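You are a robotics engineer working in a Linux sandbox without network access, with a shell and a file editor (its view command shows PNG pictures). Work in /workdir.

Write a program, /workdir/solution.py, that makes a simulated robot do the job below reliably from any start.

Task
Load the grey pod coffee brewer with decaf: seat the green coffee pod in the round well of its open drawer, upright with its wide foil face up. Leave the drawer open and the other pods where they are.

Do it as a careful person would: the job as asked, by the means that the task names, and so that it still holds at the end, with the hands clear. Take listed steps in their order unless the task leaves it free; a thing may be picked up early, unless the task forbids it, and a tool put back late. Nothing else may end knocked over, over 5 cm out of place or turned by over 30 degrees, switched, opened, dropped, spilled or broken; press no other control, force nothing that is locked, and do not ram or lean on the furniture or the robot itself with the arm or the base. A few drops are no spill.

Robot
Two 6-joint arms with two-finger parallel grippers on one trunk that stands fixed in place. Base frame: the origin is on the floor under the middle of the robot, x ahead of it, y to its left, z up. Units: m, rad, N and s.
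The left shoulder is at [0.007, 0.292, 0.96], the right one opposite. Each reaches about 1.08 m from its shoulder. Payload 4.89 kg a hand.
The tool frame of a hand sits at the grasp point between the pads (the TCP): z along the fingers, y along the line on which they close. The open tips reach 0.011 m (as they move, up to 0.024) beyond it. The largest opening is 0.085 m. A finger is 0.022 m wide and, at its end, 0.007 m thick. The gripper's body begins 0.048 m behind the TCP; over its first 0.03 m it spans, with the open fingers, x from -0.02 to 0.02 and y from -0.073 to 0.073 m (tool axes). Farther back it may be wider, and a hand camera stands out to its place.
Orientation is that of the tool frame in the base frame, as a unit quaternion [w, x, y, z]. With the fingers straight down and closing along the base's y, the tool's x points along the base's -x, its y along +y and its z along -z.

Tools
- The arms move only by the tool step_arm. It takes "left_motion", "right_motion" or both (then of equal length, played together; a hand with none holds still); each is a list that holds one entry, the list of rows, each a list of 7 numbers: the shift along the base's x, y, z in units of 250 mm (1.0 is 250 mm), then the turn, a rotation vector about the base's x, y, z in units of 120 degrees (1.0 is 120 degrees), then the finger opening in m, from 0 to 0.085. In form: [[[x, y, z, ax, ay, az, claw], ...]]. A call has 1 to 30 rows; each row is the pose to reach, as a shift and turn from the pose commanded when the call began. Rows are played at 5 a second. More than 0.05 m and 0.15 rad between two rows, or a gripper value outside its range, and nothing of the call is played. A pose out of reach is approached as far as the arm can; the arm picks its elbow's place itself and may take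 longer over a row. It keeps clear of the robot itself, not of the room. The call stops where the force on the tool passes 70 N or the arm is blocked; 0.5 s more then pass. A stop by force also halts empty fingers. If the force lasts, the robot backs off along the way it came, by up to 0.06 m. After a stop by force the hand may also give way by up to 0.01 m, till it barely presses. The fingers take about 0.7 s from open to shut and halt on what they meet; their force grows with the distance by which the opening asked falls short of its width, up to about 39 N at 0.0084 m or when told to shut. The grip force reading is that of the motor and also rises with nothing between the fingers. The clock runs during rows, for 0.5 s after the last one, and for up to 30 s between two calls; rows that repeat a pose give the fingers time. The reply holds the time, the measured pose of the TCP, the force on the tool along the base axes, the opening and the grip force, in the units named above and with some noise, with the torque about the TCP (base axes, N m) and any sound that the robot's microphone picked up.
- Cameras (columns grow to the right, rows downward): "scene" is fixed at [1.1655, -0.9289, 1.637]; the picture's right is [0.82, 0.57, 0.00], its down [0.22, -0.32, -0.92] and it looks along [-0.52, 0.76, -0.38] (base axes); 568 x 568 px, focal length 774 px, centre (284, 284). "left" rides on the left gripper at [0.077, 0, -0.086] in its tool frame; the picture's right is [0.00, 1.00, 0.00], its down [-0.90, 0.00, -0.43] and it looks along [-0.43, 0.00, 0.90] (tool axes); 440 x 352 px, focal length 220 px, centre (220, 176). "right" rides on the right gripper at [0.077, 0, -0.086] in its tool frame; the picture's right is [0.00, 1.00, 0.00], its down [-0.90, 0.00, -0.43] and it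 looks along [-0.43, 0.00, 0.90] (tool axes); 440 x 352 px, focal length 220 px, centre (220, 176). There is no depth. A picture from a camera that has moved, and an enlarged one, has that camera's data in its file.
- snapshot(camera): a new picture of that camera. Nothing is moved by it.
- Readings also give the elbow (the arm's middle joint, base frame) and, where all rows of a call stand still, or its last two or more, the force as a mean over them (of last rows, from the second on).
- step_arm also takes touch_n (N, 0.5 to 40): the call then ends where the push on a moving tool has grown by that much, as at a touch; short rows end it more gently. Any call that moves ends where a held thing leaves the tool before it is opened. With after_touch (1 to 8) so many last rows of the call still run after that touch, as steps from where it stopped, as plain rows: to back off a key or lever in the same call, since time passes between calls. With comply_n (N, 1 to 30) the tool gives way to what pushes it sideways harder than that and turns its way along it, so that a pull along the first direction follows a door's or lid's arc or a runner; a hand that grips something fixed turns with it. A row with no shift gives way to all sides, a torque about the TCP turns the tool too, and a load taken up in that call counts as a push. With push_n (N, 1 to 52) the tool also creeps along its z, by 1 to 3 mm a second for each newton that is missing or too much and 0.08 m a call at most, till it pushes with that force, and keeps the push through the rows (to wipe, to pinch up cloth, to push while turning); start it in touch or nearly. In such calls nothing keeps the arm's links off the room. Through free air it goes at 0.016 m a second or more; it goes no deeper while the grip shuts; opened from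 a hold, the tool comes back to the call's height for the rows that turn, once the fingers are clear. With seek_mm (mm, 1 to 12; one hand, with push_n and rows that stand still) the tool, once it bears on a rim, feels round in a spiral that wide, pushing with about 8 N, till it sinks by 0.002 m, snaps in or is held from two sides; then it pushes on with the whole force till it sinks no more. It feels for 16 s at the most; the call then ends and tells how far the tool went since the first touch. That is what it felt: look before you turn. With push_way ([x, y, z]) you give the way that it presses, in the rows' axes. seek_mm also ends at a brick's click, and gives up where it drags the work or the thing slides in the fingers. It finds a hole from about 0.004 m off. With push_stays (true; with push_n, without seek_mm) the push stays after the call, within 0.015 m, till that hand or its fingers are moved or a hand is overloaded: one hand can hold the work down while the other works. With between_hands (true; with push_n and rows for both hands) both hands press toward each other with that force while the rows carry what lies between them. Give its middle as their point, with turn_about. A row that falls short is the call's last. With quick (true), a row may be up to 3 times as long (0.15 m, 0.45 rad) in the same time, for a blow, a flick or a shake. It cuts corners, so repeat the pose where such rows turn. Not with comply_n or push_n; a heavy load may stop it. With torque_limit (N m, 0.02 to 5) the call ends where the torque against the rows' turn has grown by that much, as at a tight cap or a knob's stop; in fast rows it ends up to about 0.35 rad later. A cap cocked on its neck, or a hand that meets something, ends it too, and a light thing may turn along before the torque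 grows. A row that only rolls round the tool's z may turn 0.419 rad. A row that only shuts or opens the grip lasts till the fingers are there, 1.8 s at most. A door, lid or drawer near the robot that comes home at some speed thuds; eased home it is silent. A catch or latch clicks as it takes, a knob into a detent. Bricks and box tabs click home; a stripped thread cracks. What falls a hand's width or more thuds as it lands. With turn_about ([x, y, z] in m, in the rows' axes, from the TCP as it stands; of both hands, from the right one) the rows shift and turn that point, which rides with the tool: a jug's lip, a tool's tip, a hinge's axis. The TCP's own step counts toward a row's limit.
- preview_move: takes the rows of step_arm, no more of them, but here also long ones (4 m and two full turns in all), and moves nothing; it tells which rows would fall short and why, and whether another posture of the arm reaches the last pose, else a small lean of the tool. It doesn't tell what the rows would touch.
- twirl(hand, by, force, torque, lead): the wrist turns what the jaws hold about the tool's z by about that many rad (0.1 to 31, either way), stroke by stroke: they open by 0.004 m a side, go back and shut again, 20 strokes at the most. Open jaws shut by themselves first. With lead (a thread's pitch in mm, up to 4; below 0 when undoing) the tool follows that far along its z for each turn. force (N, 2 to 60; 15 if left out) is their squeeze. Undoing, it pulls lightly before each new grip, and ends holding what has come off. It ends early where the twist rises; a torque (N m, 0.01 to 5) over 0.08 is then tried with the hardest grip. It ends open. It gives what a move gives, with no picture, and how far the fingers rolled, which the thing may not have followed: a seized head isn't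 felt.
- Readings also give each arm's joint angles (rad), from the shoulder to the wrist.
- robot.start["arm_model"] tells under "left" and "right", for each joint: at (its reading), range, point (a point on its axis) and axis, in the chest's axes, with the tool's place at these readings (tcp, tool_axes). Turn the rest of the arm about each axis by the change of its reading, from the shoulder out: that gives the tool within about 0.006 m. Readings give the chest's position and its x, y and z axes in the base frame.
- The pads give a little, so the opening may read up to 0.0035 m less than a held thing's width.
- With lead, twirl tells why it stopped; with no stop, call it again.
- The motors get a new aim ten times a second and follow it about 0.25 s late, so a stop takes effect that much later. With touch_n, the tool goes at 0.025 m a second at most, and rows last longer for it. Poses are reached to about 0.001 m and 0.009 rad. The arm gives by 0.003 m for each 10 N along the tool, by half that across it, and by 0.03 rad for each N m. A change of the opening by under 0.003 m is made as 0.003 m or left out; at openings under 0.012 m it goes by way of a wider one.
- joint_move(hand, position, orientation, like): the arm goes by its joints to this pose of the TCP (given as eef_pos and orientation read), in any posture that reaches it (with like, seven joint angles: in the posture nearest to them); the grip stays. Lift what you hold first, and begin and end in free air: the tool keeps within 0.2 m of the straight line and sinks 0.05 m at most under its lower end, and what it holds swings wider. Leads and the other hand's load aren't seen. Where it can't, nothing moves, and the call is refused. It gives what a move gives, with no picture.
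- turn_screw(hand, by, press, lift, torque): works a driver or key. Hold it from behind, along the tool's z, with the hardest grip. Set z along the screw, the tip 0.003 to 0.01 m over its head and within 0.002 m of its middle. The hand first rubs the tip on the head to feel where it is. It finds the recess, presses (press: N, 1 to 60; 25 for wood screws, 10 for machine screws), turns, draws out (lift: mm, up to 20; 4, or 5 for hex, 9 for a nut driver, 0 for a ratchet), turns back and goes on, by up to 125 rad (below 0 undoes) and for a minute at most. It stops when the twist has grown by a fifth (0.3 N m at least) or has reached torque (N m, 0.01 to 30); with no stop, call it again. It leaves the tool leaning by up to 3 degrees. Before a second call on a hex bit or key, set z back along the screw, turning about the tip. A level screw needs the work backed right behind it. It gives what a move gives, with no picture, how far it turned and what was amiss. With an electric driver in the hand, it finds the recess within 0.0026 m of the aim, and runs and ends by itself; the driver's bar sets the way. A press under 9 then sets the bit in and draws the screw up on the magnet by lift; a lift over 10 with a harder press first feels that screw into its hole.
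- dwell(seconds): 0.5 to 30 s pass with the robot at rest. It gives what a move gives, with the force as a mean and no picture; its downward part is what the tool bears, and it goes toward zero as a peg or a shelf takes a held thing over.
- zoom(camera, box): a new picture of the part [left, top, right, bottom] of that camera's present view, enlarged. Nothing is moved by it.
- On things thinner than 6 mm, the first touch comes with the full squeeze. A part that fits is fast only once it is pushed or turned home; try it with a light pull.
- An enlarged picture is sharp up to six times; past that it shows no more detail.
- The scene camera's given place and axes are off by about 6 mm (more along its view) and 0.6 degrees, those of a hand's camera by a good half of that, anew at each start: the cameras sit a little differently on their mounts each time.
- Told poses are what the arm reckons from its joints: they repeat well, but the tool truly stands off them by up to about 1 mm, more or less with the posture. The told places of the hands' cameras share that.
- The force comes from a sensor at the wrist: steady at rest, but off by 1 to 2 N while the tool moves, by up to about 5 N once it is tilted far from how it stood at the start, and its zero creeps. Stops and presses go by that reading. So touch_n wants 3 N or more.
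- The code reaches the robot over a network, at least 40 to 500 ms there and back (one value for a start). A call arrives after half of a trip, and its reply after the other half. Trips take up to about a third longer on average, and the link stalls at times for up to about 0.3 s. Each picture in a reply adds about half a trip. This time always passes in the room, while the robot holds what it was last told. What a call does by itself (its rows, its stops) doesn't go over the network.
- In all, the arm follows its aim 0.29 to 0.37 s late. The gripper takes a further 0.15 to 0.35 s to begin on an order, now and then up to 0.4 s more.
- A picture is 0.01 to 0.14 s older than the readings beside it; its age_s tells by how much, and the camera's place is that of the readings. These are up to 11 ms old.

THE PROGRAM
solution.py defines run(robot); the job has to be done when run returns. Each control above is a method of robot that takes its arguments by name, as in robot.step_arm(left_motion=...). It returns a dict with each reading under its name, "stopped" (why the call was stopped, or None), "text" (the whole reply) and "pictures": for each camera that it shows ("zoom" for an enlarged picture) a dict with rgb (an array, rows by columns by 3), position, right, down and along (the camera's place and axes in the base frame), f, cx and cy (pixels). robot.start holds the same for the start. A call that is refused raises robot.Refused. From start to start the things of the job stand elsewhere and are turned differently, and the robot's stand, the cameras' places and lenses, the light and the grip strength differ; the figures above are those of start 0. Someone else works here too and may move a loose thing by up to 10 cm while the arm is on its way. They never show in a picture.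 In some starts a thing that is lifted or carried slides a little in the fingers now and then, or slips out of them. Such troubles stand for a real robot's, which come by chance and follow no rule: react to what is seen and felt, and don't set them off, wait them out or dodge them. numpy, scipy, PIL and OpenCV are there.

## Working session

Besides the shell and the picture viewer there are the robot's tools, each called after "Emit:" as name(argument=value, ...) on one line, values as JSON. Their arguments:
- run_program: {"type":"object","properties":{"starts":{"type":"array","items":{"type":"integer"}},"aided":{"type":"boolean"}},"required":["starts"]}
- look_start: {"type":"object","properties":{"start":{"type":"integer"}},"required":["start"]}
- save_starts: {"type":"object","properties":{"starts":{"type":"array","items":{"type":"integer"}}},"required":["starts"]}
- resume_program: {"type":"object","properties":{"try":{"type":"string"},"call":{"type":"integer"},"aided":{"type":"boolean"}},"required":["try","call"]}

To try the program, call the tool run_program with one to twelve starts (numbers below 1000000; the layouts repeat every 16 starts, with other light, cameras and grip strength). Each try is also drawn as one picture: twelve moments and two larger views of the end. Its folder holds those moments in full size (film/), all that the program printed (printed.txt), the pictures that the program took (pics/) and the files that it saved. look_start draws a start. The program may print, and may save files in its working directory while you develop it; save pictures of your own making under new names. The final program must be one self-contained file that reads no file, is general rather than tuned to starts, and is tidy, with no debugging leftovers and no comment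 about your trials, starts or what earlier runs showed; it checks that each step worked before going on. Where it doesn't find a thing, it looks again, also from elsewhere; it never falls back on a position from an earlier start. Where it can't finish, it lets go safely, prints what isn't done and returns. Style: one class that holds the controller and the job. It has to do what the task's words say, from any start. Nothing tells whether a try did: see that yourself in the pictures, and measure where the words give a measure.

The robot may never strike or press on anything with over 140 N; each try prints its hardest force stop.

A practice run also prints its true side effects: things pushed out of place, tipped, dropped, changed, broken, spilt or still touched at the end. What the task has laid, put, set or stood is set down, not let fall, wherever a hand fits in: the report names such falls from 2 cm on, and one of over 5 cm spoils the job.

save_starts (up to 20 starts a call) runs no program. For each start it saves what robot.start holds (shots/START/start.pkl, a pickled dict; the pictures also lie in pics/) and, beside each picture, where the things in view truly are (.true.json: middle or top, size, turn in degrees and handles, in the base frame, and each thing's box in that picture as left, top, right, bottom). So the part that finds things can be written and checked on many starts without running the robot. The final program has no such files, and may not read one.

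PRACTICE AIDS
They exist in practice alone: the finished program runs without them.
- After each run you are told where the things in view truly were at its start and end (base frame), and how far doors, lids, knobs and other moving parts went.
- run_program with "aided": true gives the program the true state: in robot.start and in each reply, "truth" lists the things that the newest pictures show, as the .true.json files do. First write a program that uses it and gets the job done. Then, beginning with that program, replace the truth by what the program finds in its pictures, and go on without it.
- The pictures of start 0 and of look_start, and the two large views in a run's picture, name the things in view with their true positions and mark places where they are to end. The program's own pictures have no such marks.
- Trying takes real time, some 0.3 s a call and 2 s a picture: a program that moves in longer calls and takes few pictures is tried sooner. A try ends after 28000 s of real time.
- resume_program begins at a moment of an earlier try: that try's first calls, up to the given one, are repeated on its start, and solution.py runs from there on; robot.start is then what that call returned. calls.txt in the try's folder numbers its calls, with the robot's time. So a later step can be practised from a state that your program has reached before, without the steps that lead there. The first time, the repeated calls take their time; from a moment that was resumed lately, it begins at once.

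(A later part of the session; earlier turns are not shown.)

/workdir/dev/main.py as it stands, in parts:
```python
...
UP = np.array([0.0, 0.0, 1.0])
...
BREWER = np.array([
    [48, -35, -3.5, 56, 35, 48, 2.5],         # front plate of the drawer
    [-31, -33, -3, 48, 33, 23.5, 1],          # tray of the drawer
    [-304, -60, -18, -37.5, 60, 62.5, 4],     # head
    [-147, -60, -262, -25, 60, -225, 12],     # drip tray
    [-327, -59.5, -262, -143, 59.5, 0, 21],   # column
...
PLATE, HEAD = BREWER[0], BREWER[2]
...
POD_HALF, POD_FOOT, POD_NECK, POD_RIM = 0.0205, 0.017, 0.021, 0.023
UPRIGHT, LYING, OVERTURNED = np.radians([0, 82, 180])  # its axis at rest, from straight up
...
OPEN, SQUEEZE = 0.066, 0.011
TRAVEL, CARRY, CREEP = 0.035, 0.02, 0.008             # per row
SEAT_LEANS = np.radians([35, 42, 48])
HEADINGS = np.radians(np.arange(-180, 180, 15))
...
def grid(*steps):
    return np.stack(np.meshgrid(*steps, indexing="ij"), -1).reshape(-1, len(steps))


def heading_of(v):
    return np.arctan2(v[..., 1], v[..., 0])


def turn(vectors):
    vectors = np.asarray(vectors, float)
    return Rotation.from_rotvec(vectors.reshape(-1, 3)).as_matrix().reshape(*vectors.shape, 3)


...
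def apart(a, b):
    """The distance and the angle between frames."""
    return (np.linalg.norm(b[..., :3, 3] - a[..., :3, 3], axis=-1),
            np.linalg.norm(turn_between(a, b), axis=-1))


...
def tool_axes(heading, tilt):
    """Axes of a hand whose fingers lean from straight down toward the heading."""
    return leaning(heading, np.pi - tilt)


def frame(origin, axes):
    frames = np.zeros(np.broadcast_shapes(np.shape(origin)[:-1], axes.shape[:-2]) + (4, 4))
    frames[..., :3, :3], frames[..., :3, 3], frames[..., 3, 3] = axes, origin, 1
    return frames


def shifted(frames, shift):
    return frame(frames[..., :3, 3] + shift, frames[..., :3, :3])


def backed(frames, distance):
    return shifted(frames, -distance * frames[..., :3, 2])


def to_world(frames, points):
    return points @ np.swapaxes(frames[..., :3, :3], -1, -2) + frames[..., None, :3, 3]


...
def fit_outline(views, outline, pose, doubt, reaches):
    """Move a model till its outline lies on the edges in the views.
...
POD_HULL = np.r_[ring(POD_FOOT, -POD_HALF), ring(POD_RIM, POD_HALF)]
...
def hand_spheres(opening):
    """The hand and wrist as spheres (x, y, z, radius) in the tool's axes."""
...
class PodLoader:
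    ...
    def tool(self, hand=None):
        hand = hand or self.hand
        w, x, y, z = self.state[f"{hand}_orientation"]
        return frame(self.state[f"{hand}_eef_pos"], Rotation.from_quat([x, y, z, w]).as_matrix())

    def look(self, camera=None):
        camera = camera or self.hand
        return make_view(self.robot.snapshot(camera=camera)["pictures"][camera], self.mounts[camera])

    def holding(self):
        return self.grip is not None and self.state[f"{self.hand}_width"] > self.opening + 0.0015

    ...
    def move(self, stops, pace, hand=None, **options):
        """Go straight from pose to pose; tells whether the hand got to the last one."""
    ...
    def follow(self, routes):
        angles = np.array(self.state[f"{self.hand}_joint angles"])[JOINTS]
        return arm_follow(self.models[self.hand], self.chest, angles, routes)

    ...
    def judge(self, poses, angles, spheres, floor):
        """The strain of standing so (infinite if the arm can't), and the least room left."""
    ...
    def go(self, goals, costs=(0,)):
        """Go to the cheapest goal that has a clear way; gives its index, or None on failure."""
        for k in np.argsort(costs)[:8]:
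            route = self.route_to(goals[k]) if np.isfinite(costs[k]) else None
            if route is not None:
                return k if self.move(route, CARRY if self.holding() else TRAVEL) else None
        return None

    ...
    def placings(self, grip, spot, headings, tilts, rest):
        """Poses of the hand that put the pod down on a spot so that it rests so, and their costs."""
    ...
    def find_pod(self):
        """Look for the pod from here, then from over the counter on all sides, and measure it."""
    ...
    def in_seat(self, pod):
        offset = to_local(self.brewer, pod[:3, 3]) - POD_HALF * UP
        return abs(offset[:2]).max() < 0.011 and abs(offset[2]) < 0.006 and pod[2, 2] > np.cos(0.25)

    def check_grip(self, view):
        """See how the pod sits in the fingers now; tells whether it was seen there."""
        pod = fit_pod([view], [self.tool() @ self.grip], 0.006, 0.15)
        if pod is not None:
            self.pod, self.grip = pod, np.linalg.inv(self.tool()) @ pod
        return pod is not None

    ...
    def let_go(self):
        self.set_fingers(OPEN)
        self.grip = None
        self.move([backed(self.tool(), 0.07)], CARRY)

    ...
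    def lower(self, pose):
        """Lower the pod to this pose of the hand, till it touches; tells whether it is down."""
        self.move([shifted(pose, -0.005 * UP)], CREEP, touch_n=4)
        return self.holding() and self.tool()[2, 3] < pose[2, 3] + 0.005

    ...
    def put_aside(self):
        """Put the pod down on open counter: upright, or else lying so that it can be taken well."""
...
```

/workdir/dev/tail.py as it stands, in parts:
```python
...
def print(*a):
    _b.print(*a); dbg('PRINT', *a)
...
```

```bash
cd /workdir && cat > dev/ed.py <<'E'
import sys
def edit(*pairs, path='/workdir/dev/main.py'):
    s=open(path).read()
    for a,b in zip(pairs[::2],pairs[1::2]):
        if isinstance(a,tuple):
            i=s.index(a[0]); j=s.index(a[1],i+1); s=s[:i]+b+s[j:]
        else:
            assert s.count(a)==1,(s.count(a),a); s=s.replace(a,b)
    open(path,'w').write(s)
E
python3 - <<'E'
import sys; sys.path.insert(0,'/workdir/dev')
from ed import edit
edit(
"OPEN, SQUEEZE = 0.066, 0.011\nTRAVEL, CARRY, CREEP = 0.035, 0.02, 0.008 ",
"OPEN, SQUEEZE = 0.066, 0.0065\nDEEP, SHALLOW = -0.003, 0.007                         # from the TCP to the held rim, along the fingers\nTRAVEL, CARRY, CREEP = 0.035, 0.025, 0.008",
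"PLATE, HEAD = BREWER[0], BREWER[2]","PLATE, TRAY, HEAD = BREWER[:3]",
("def pod_grasps():","# The arm"),
'''def pod_grasps():
    """Ways to hold the pod: the hand's frames in the pod's, the widths held and what each costs.

    A deep hold on the rim is the secure one. The others serve to turn a fallen pod.
    """
    rim, body, straight, across = POD_HALF * UP, -0.008 * UP, np.eye(3), turn(np.pi / 2 * UP)
    kinds = [(rim, lean, straight, DEEP, 0.045, 3.5) for lean in SEAT_LEANS]
    for sign in (1, -1):
        kinds += [(rim, sign * lean, straight, SHALLOW, 0.045, 4.0 if lean < 0.9 else 7.0)
                  for lean in np.radians([20, 35, 42, 50, 65, 82, 100, 115, 130])]
        kinds += [(body, sign * lean, straight, 0.003, 0.040, 7.5) for lean in np.radians([128, 135])]
        kinds += [(0 * UP, sign * np.pi / 2, across, back, 0.041, cost) for back, cost in ((0.013, 8), (0.027, 9))]
    holds = [backed(frame(aim, tool_axes(HEADINGS, lean) @ roll), back) for aim, lean, roll, back, _, _ in kinds]
    return (np.concatenate(holds), *np.repeat([kind[4:] for kind in kinds], len(HEADINGS), axis=0).T)


''',
"strain, room = self.judge(poses, self.follow(poses), spheres, 2 * POD_HALF)","strain, room = self.judge(poses, self.follow(poses), spheres, 0.038)",
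("    def placings(","    # Finding"),
'''    def placings(self, grip, spot, ledge, headings, tilts, rest):
        """Poses of the hand that put the pod down on a spot so that it rests so, and their costs.

        They lie a little past the touch, unless the fingertips would then meet the ledge.
        """
        hands, spheres = frame(0 * UP, tool_axes(*grid(headings, tilts).T)), hand_spheres(2 * POD_RIM)
        askew = abs(np.arccos(np.clip((hands @ grip)[:, 2, 2], -1, 1)) - rest)
        near = askew <= max(askew.min(), 0.25)
        hands, askew, pods = hands[near], askew[near], hands[near] @ grip
        poses = shifted(hands, spot - np.c_[pods[:, :2, 3], to_world(pods, POD_HULL)[..., 2].min(1)])
        tips = (to_world(poses, spheres[:, :3])[..., 2] - spheres[:, 3]).min(1)
        gap = np.maximum(ledge + 0.001 - tips, -0.004)
        poses = shifted(poses, np.outer(gap, UP))
        cost = self.costs([shifted(poses, height * UP) for height in (0.06, 0.008)], spheres)
        return poses, np.where((askew <= 0.25) & (gap < 0.015), cost + 12 * askew, np.inf)

    def seat_poses(self, grip):
        """Poses of the hand that stand the pod in the well, and their costs."""
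        seat, out = self.brewer[:3, 3], self.brewer[:3, 0]
        headings, tilts = heading_of(-out) + np.radians(np.arange(-15, 16, 5)), np.radians(np.arange(26, 53))
        poses, cost = self.placings(grip, seat, seat[2] + TRAY[5], headings, tilts, UPRIGHT)
        return poses, cost + 3 * abs(poses[:, :3, 1] @ out)

    def seat_costs(self):
        """For each lean of a deep hold, how hard it is to seat the pod so."""
        holds = backed(frame(POD_HALF * UP, tool_axes(0, SEAT_LEANS)), DEEP)
        costs = [self.seat_poses(np.linalg.inv(hold))[1].min() for hold in holds]
        return costs + 3 * (SEAT_LEANS - SEAT_LEANS[0])

''',
("        holds, widths, leans, penalties = pod_grasps()","        k = self.go(backed(grasps"),
'''        holds, widths, cost = pod_grasps()
        direct = np.repeat(self.seat_costs(), len(HEADINGS))
        cost[:len(direct)] = np.minimum(direct, cost[:len(direct)])
        grasps = self.pod @ holds
        cost += np.maximum(self.costs([backed(grasps, 0.09), backed(grasps, 0.04), grasps], hand_spheres(OPEN)),
                           self.costs([grasps, shifted(grasps, LIFT * UP)], hand_spheres(2 * POD_RIM)))
        cost += 0.2 * apart(self.tool(), grasps)[1] - grasps[:, :3, 2] @ self.inward
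''',
"np.linalg.norm((self.grip @ holds[k])[:3, 3]) > 0.007","np.linalg.norm((self.grip @ holds[k])[:3, 3]) > 0.006",
"self.move([shifted(self.tool(), 0.06 * UP)], CARRY / 2)","self.move([shifted(self.tool(), LIFT * UP)], CARRY / 2)",
"SEAT_LEANS = ","LIFT = 0.065\nSEAT_LEANS = ",
("    def lower(","    def put_aside("),
'''    def lower(self, pose):
        """Lower the pod to this pose of the hand, or till it touches; tells whether it is down."""
        self.move([pose], CREEP, touch_n=4)
        return self.holding() and self.tool()[2, 3] < pose[2, 3] + 0.009

    def seat_pose(self):
        """The best pose for seating the pod as it is held now, or None."""
        poses, cost = self.seat_poses(self.grip)
        cost += np.minimum(3 * apart(self.tool(), poses)[1], 0.5)
        return poses[cost.argmin()] if np.isfinite(cost.min()) else None

    def seat_pod(self):
        """Carry the pod to the drawer and stand it in the well, if it's held securely for that."""
        self.check_grip(self.look())
        pose = self.seat_pose()
        if pose is None or to_world(self.grip, POD_HALF * UP)[0, 2] > SHALLOW - 0.003:
            return
        front = shifted(pose, 0.15 * self.brewer[:3, 0] + 0.06 * UP)
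        self.go([shifted(front, (self.tool()[2, 3] - front[2, 3]) * UP)])
        if not self.holding() or self.go([front]) is None:
            return
        for height, pace in ((0.06, CARRY), (0.025, CREEP)):
            if not self.move([shifted(pose, height * UP)], pace):
                return
            view = self.look()
            self.check_grip(view)
            share, brewer = fit_outline([view], brewer_outline, self.brewer, [0.004] * 3 + [1e-5, 1e-5, 0.02],
                                        (0.005, 0.004, 0.003, 0.002, 0.0015, 0.001))
            self.brewer = brewer if share > 0.35 else self.brewer
            pose = self.seat_pose()
            if pose is None:
                return
        if self.lower(pose):
            self.check_grip(self.look())
            if self.in_seat(self.tool() @ self.grip, 0.017):
                return self.let_go()
        if self.holding():
            print("The pod did not go down into the well.")
            self.move([shifted(self.tool(), 0.06 * UP)], CREEP)

''',
"self.placings(self.grip, spot, HEADINGS, tilts, rest)","self.placings(self.grip, spot, self.counter, HEADINGS, tilts, rest)",
"k = self.go(shifted(poses, 0.06 * UP), cost)","k = self.go(shifted(poses, LIFT * UP), cost)",
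"    def in_seat(self, pod):\n","    def in_seat(self, pod, leeway=0.006):\n",
"abs(offset[2]) < 0.006 and","abs(offset[2]) < leeway and",
"for _ in range(10):\n            self.find_pod()","for _ in range(16):\n            self.find_pod()",
"3 * np.maximum(0.7 - elbow, 0) + 8 * np.maximum(elbow - 2.2, 0)","3 * np.maximum(0.7 - elbow, 0) + 8 * np.maximum(elbow - 2.3, 0)",
)
E
cat dev/main.py dev/tail.py > solution.py; cat > dev/lg.py <<'E'
import sys,glob,re
for d in sorted(glob.glob(f'/workdir/runs/{int(sys.argv[1]):03d}_*'),key=lambda d:int(d.split('start')[-1])):
    if len(sys.argv)>2 and d.split('start')[-1] not in sys.argv[2:]: continue
    L=open(d+'/log.txt').read().split('\n'); out=[]; low=1
    for l in L:
        t=l.split(' ')[0][1:]
        if '] brewer' in l: out.append(l.split('] ',1)[1])
        elif 'fit_pod 2' in l: out.append('pod'+(re.sub(r' +',' ',re.search(r'\[ ?[\d.-]+ +[\d.-]+ +[\d.]+ *\]',l).group(0))+re.search(r'pol (\d+)',l).group(1) if 'None' not in l else 'None')+'/'+l.split(' pic')[0].split()[-1])
        elif 'fit_pod 1' in l:
            s=float(l.split(' pic')[0].split()[-1])
            if 'None' in l: out.append(f'miss{s}')
            else: low=min(low,s)
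        elif 'left the tool' in l: out.append('SLIP@'+re.search(r'([\d.]+) *\] z',l).group(1))
        elif 'PRINT' in l and 'slipped' not in l and 'foil up' not in l: out.append(l.split('PRINT ')[1])
        elif 'no route' in l: out.append('noroute')
        elif re.search(r'\] (seat_pod|put_aside)',l): out.append(l.split()[-1])
        elif 'step' in l and re.search('reach|blocked|short|passed|clear',l): out.append('!'+l.split('] ')[-1][:100])
        elif 'RES' in l: out.append(l.split('RES')[1])
    print(d.split('_')[-1],L[-2].split(']')[0],f'low{low}',*out)
E
```

```text
(no output)
```

Emit:
run_program(starts=[16,17,18,23,27,20], aided=true)

```text
start 16: the program ran to its end; ended at 272 s after 204 calls; force stops 0; side effects: none; picture: runs/014_start16/film.png
truly, at the start (base frame, m): coffee pod middle [0.768, -0.154, 0.94], turned 147.0 degrees; pod seat top [0.72, 0.178, 1.182], turned -21.0 degrees; large cup button middle [0.686, 0.267, 1.203], slid to -0.0 (shut 0.0, open 0.004); pod drawer middle [0.713, 0.159, 1.194], slid to 0.085 (shut 0.0, open 0.085); small cup button middle [0.699, 0.3, 1.203], slid to -0.0 (shut 0.0, open 0.004); wine glass middle [0.793, 0.228, 1.373], turned -135.0 degrees; stoneware mug middle [0.728, 0.351, 1.546], turned -35.0 degrees
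truly, at the end (base frame, m): coffee pod middle [0.995, 0.029, 0.939], turned 2.0 degrees; pod seat top [0.72, 0.178, 1.182], turned -21.0 degrees; coffee pod middle [0.967, -0.093, 0.94], turned -135.0 degrees; tent card middle [1.047, 0.0, 0.968], turned -80.0 degrees; tip jar middle [1.089, 0.078, 0.99], turned -135.0 degrees; coin middle [1.077, 0.066, 0.927], turned -135.0 degrees; coin middle [1.084, 0.094, 0.927], turned -135.0 degrees; coffee pod middle [1.109, -0.093, 0.94], turned -135.0 degrees; coin middle [1.105, 0.074, 0.927], turned -135.0 degrees; pod drawer middle [0.713, 0.159, 1.194], slid to 0.085 (shut 0.0, open 0.085); wine glass middle [0.951, 0.074, 1.373], turned -135.0 degrees; wine glass middle [0.866, 0.145, 1.373], turned -135.0 degrees; pod coffee brewer plug middle [1.083, 0.277, 1.07], turned -45.0 degrees; brewer water tank middle [0.903, 0.333, 1.033], turned -21.0 degrees; pod coffee brewer cord middle [1.004, 0.321, 0.945]; large cup button middle [0.686, 0.267, 1.203], slid to -0.0 (shut 0.0, open 0.004)
truly, parts that move: large cup button slides from 0 (shut) to 4 (open) mm: -0 at the start, -0 to -0 on the way, -0 at the end; pod drawer slides from 0 (shut) to 85 (open) mm: 85 at the start, 85 to 85 on the way, 85 at the end; small cup button slides from 0 (shut) to 4 (open) mm: -0 at the start, -0 to -0 on the way, -0 at the end; coffee drawer slides from 0 (shut) to 420 (open) mm: 0 at the start, 0 to 0 on the way, 0 at the end
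The pod is not where it was.
The pod slipped out of the fingers.
The pod slipped out of the fingers.
The pod slipped out of the fingers.
The hand found no way to the pod.
The hand found no way to the pod.
The hand found no way to the pod.
The hand found no way to the pod.
The hand found no way to the pod.
The hand found no way to the pod.
The hand found no way to the pod.
The hand found no way to the pod.
The hand found no way to the pod.
The green pod is not seated: it did not get into the well.

start 17: the program ran to its end; ended at 57 s after 48 calls; force stops 0; side effects: none; picture: runs/014_start17/film.png
truly, at the start (base frame, m): coffee pod middle [0.47, -0.201, 0.94], turned 60.0 degrees; pod seat top [0.635, 0.067, 1.182], turned -66.0 degrees; pod drawer middle [0.616, 0.058, 1.194], slid to 0.085 (shut 0.0, open 0.085); large cup button middle [0.674, 0.154, 1.203], slid to -0.0 (shut 0.0, open 0.004); wine glass middle [0.722, 0.05, 1.373], turned -180.0 degrees; small cup button middle [0.706, 0.168, 1.203], slid to -0.0 (shut 0.0, open 0.004); wine glass middle [0.715, -0.06, 1.373], turned -180.0 degrees; wine glass middle [0.725, -0.17, 1.373], turned -180.0 degrees; stoneware mug middle [0.763, 0.183, 1.546], turned -80.0 degrees; drinking glass middle [0.715, -0.24, 1.56], turned 180.0 degrees; stoneware mug middle [0.76, -0.003, 1.546], turned -30.0 degrees
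truly, at the end (base frame, m): coffee pod middle [0.637, 0.067, 1.202], turned 128.0 degrees; pod seat top [0.635, 0.067, 1.182], turned -66.0 degrees; pod drawer middle [0.616, 0.058, 1.194], slid to 0.085 (shut 0.0, open 0.085); wine glass middle [0.722, 0.05, 1.373], turned -180.0 degrees; large cup button middle [0.674, 0.154, 1.203], slid to -0.0 (shut 0.0, open 0.004); small cup button middle [0.706, 0.168, 1.203], slid to -0.0 (shut 0.0, open 0.004); wine glass middle [0.715, -0.06, 1.373], turned -180.0 degrees; wine glass middle [0.82, 0.05, 1.373], turned -180.0 degrees; stoneware mug middle [0.76, -0.003, 1.546], turned -30.0 degrees; wine glass middle [0.725, -0.17, 1.373], turned -180.0 degrees; stoneware mug middle [0.763, 0.183, 1.546], turned -80.0 degrees; drinking glass middle [0.725, -0.125, 1.56], turned -180.0 degrees; pod coffee brewer middle [0.819, 0.087, 1.082], turned -66.0 degrees; drinking glass middle [0.715, -0.24, 1.56], turned 180.0 degrees; brewer water tank middle [0.874, 0.047, 1.033], turned -66.0 degrees
truly, parts that move: pod drawer slides from 0 (shut) to 85 (open) mm: 85 at the start, 85 to 85 on the way, 85 at the end; large cup button slides from 0 (shut) to 4 (open) mm: -0 at the start, -0 to -0 on the way, -0 at the end; small cup button slides from 0 (shut) to 4 (open) mm: -0 at the start, -0 to -0 on the way, -0 at the end
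The pod is not where it was.
The green pod stands in the well, foil up.

start 18: the program ran to its end; ended at 70 s after 54 calls; force stops 0; side effects: none; picture: runs/014_start18/film.png
truly, at the start (base frame, m): coffee pod middle [0.474, -0.077, 0.94], turned 60.0 degrees; pod seat top [0.635, 0.166, 1.182], turned -66.0 degrees; pod drawer middle [0.616, 0.158, 1.194], slid to 0.085 (shut 0.0, open 0.085); wine glass middle [0.725, -0.07, 1.373], turned 180.0 degrees; large cup button middle [0.674, 0.253, 1.203], slid to -0.0 (shut 0.0, open 0.004); wine glass middle [0.715, 0.04, 1.373], turned 180.0 degrees; wine glass middle [0.722, 0.15, 1.373], turned 180.0 degrees; drinking glass middle [0.725, -0.025, 1.56], turned 180.0 degrees; coffee pod middle [0.33, -0.2, 0.94], turned 180.0 degrees
truly, at the end (base frame, m): coffee pod middle [0.636, 0.169, 1.202], turned 110.0 degrees; pod seat top [0.635, 0.166, 1.182], turned -66.0 degrees; pod drawer middle [0.616, 0.158, 1.194], slid to 0.085 (shut 0.0, open 0.085); wine glass middle [0.722, 0.15, 1.373], turned 180.0 degrees; large cup button middle [0.674, 0.253, 1.203], slid to -0.0 (shut 0.0, open 0.004); wine glass middle [0.715, 0.04, 1.373], turned 180.0 degrees; small cup button middle [0.706, 0.267, 1.203], slid to -0.0 (shut 0.0, open 0.004); wine glass middle [0.82, 0.15, 1.373], turned 180.0 degrees; wine glass middle [0.725, -0.07, 1.373], turned 180.0 degrees; stoneware mug middle [0.76, 0.096, 1.546], turned -30.0 degrees; stoneware mug middle [0.763, 0.283, 1.546], turned -80.0 degrees; drinking glass middle [0.725, -0.025, 1.56], turned 180.0 degrees; pod coffee brewer middle [0.819, 0.187, 1.082], turned -66.0 degrees
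truly, parts that move: pod drawer slides from 0 (shut) to 85 (open) mm: 85 at the start, 85 to 85 on the way, 85 at the end; large cup button slides from 0 (shut) to 4 (open) mm: -0 at the start, -0 to -0 on the way, -0 at the end; small cup button slides from 0 (shut) to 4 (open) mm: -0 at the start, -0 to -0 on the way, -0 at the end
The pod is not where it was.
The green pod stands in the well, foil up.

start 23: the program ran to its end; ended at 178 s after 108 calls; force stops 0; side effects: none; picture: runs/014_start23/film.png
truly, at the start (base frame, m): coffee pod middle [0.303, -0.231, 0.94], turned 127.0 degrees; pod seat top [0.635, 0.116, 1.182], turned -66.0 degrees; pod drawer middle [0.616, 0.108, 1.194], slid to 0.085 (shut 0.0, open 0.085); wine glass middle [0.722, 0.1, 1.373], turned 180.0 degrees; wine glass middle [0.715, -0.01, 1.373], turned 180.0 degrees; large cup button middle [0.674, 0.203, 1.203], slid to -0.0 (shut 0.0, open 0.004); wine glass middle [0.725, -0.12, 1.373], turned 180.0 degrees; small cup button middle [0.706, 0.217, 1.203], slid to -0.0 (shut 0.0, open 0.004); stoneware mug middle [0.76, 0.046, 1.546], turned -30.0 degrees; drinking glass middle [0.725, -0.075, 1.56], turned 180.0 degrees; stoneware mug middle [0.763, 0.233, 1.546], turned -80.0 degrees
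truly, at the end (base frame, m): coffee pod middle [0.635, 0.118, 1.202], turned -155.0 degrees; pod seat top [0.635, 0.116, 1.182], turned -66.0 degrees; wine glass middle [0.715, -0.01, 1.373], turned 180.0 degrees; wine glass middle [0.722, 0.1, 1.373], turned 180.0 degrees; pod drawer middle [0.616, 0.108, 1.194], slid to 0.085 (shut 0.0, open 0.085); wine glass middle [0.725, -0.12, 1.373], turned 180.0 degrees; large cup button middle [0.674, 0.203, 1.203], slid to -0.0 (shut 0.0, open 0.004); wine glass middle [0.82, 0.1, 1.373], turned 180.0 degrees; stoneware mug middle [0.76, 0.046, 1.546], turned -30.0 degrees; drinking glass middle [0.725, -0.075, 1.56], turned 180.0 degrees; stoneware mug middle [0.763, 0.233, 1.546], turned -80.0 degrees; pod coffee brewer middle [0.819, 0.137, 1.082], turned -66.0 degrees; brewer water tank middle [0.874, 0.097, 1.033], turned -66.0 degrees
truly, parts that move: pod drawer slides from 0 (shut) to 85 (open) mm: 85 at the start, 85 to 85 on the way, 85 at the end; large cup button slides from 0 (shut) to 4 (open) mm: -0 at the start, -0 to -0 on the way, -0 at the end; small cup button slides from 0 (shut) to 4 (open) mm: -0 at the start, -0 to -0 on the way, -0 at the end; coffee drawer slides from 0 (shut) to 420 (open) mm: 0 at the start, 0 to 0 on the way, 0 at the end
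The pod is not where it was.
The pod slipped out of the fingers.
The hand was stopped on its way to the pod.
The green pod stands in the well, foil up.

start 27: the program ran to its end; ended at 65 s after 51 calls; force stops 0; side effects: none; picture: runs/014_start27/film.png
truly, at the start (base frame, m): coffee pod middle [0.371, -0.438, 0.94], turned -122.0 degrees; pod drawer middle [0.616, 0.108, 1.194], slid to 0.085 (shut 0.0, open 0.085); wine glass middle [0.715, -0.01, 1.373], turned 180.0 degrees; wine glass middle [0.722, 0.1, 1.373], turned 180.0 degrees; large cup button middle [0.674, 0.203, 1.203], slid to -0.0 (shut 0.0, open 0.004); wine glass middle [0.725, -0.12, 1.373], turned 180.0 degrees; small cup button middle [0.706, 0.217, 1.203], slid to -0.0 (shut 0.0, open 0.004); stoneware mug middle [0.76, 0.046, 1.546], turned -30.0 degrees; drinking glass middle [0.725, -0.075, 1.56], turned 180.0 degrees; drinking glass middle [0.715, -0.19, 1.56], turned 180.0 degrees; wine glass middle [0.82, 0.1, 1.373], turned 180.0 degrees
truly, at the end (base frame, m): coffee pod middle [0.371, -0.438, 0.94], turned -122.0 degrees; pod seat top [0.635, 0.116, 1.182], turned -66.0 degrees; coffee pod middle [0.45, -0.409, 0.94], turned 180.0 degrees; coffee pod middle [0.55, -0.509, 0.94], turned 180.0 degrees; top cutlery drawer middle [0.486, -0.54, 0.718], slid to 0.0 (shut 0.0, open 0.42)
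truly, parts that move: pod drawer slides from 0 (shut) to 85 (open) mm: 85 at the start, 85 to 85 on the way, 85 at the end; large cup button slides from 0 (shut) to 4 (open) mm: -0 at the start, -0 to -0 on the way, -0 at the end; small cup button slides from 0 (shut) to 4 (open) mm: -0 at the start, -0 to -0 on the way, -0 at the end; top cutlery drawer slides from 0 (shut) to 420 (open) mm: 0 at the start, 0 to 0 on the way, 0 at the end
The green pod is not seated: the green pod was not found.

start 20: the program ran to its end; ended at 66 s after 40 calls; force stops 0; side effects: none; picture: runs/014_start20/film.png
truly, at the start (base frame, m): coffee pod middle [0.372, -0.235, 0.94], turned -161.0 degrees; pod seat top [0.685, 0.117, 1.182], turned -66.0 degrees; wine glass middle [0.775, -0.12, 1.373], turned -180.0 degrees; drinking glass middle [0.765, -0.31, 1.56], turned 180.0 degrees; drinking glass middle [0.765, -0.19, 1.56], turned 180.0 degrees; pod drawer middle [0.666, 0.108, 1.194], slid to 0.085 (shut 0.0, open 0.085); drinking glass middle [0.765, -0.43, 1.56], turned -180.0 degrees; wine glass middle [0.765, -0.01, 1.373], turned -180.0 degrees; drinking glass middle [0.775, -0.075, 1.56], turned -180.0 degrees; wine glass middle [0.772, 0.1, 1.373], turned -180.0 degrees; large cup button middle [0.724, 0.204, 1.203], slid to -0.0 (shut 0.0, open 0.004); small cup button middle [0.756, 0.218, 1.203], slid to -0.0 (shut 0.0, open 0.004); drinking glass middle [0.9, -0.25, 1.56], turned 180.0 degrees
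truly, at the end (base frame, m): coffee pod middle [0.686, 0.117, 1.202], turned 53.0 degrees; pod seat top [0.685, 0.117, 1.182], turned -66.0 degrees; pod drawer middle [0.666, 0.109, 1.194], slid to 0.085 (shut 0.0, open 0.085); wine glass middle [0.772, 0.1, 1.373], turned -180.0 degrees; large cup button middle [0.724, 0.204, 1.203], slid to -0.0 (shut 0.0, open 0.004); wine glass middle [0.765, -0.01, 1.373], turned -180.0 degrees; small cup button middle [0.756, 0.218, 1.203], slid to -0.0 (shut 0.0, open 0.004); wine glass middle [0.87, 0.1, 1.373], turned -180.0 degrees; wine glass middle [0.775, -0.12, 1.373], turned -180.0 degrees; stoneware mug middle [0.81, 0.047, 1.546], turned -30.0 degrees; drinking glass middle [0.775, -0.075, 1.56], turned -180.0 degrees; pod coffee brewer middle [0.869, 0.137, 1.082], turned -66.0 degrees; stoneware mug middle [0.927, 0.023, 1.546], turned -100.0 degrees; drinking glass middle [0.765, -0.19, 1.56], turned 180.0 degrees; brewer water tank middle [0.924, 0.097, 1.033], turned -66.0 degrees
truly, parts that move: pod drawer slides from 0 (shut) to 85 (open) mm: 85 at the start, 85 to 85 on the way, 85 at the end; large cup button slides from 0 (shut) to 4 (open) mm: -0 at the start, -0 to -0 on the way, -0 at the end; small cup button slides from 0 (shut) to 4 (open) mm: -0 at the start, -0 to -0 on the way, -0 at the end; coffee drawer slides from 0 (shut) to 420 (open) mm: 0 at the start, 0 to 0 on the way, 0 at the end; top cutlery drawer slides from 0 (shut) to 420 (open) mm: 0 at the start, 0 to 0 on the way, 0 at the end
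The green pod stands in the well, foil up.
```

```bash
cd /workdir && python3 dev/lg.py 14
```

```text
start16 [271.4 cpu 31.4 low0.5 brewer 0.54 [0.72  0.178 1.185] 68.2 pod[ 0.768 -0.154 0.941]2/0.75 miss0.34 The pod is not where it was. pod[ 0.815 -0.099 0.942]2/0.78 seat_pod SLIP@1.29 pod[0.685 0.047 0.941]179/0.69 seat_pod miss0.48 seat_pod miss0.49 put_aside pod[ 0.748 -0.012 0.94 ]83/0.77 seat_pod seat_pod put_aside pod[ 0.753 -0.009 0.94 ]83/0.8 seat_pod seat_pod put_aside pod[0.766 0.022 0.94 ]86/0.67 seat_pod seat_pod put_aside noroute SLIP@1.013 pod[ 0.791 -0.055 0.94 ]178/0.66 seat_pod seat_pod put_aside noroute noroute noroute SLIP@1.01 pod[0.994 0.028 0.94 ]82/0.75 The hand found no way to the pod. pod[0.994 0.028 0.94 ]83/0.75 The hand found no way to the pod. pod[0.994 0.028 0.94 ]82/0.75 The hand found no way to the pod. pod[0.995 0.029 0.94 ]83/0.74 The hand found no way to the pod. pod[0.994 0.028 0.94 ]82/0.79 The hand found no way to the pod. pod[0.994 0.028 0.94 ]83/0.74 The hand found no way to the pod. pod[0.994 0.028 0.941]83/0.75 The hand found no way to the pod. pod[0.994 0.028 0.94 ]83/0.72 The hand found no way to the pod. pod[0.994 0.028 0.941]83/0.75 The hand found no way to the pod. The green pod is not seated: it did not get into the well.
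start17 [56.8 cpu 7.2 low0.67 brewer 0.53 [0.639 0.066 1.177] 23.2 pod[ 0.471 -0.203 0.939]1/0.79 The pod is not where it was. pod[ 0.41 -0.203 0.939]1/0.76 seat_pod miss0.48 pod[0.639 0.066 1.201]0/0.51
start18 [70.0 cpu 8.4 low0.66 brewer 0.46 [0.633 0.168 1.183] 23.6 brewer 0.51 [0.633 0.168 1.185] 23.8 pod[ 0.473 -0.076 0.94 ]2/0.82 miss0.0 The pod is not where it was. pod[ 0.438 -0.135 0.94 ]2/0.8 seat_pod miss0.47 pod[0.636 0.169 1.202]2/0.59
start20 [65.3 cpu 5.9 low0.56 brewer 0.55 [0.687 0.116 1.182] 23.4 pod[ 0.372 -0.236 0.941]2/0.79 seat_pod miss0.44 pod[0.687 0.117 1.203]4/0.51
start23 [177.0 cpu 14.5 low0.61 brewer 0.52 [0.638 0.118 1.177] 24.0 pod[ 0.304 -0.232 0.939]0/0.76 miss0.0 The pod is not where it was. pod[ 0.363 -0.164 0.939]2/0.75 seat_pod SLIP@1.023 pod[ 0.502 -0.032 0.939]83/0.64 The hand was stopped on its way to the pod. pod[ 0.501 -0.032 0.94 ]83/0.71 seat_pod seat_pod put_aside pod[ 0.51 -0.052 0.938]80/0.64 seat_pod miss0.48 pod[0.637 0.117 1.203]3/0.65
start27 [64.6 cpu 8.3 low1 brewer 0.48 [0.634 0.118 1.179] 23.5 brewer 0.54 [0.635 0.116 1.18 ] 23.7 noroute !the right upper arm leant on something, up to 53 N stops so far: 1 stopped in row 9 (right hand): th noroute !the right upper arm leant on something, up to 65 N stops so far: 2 stopped in row 6 (right hand): th noroute noroute noroute noroute The green pod is not seated: the green pod was not found.
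```

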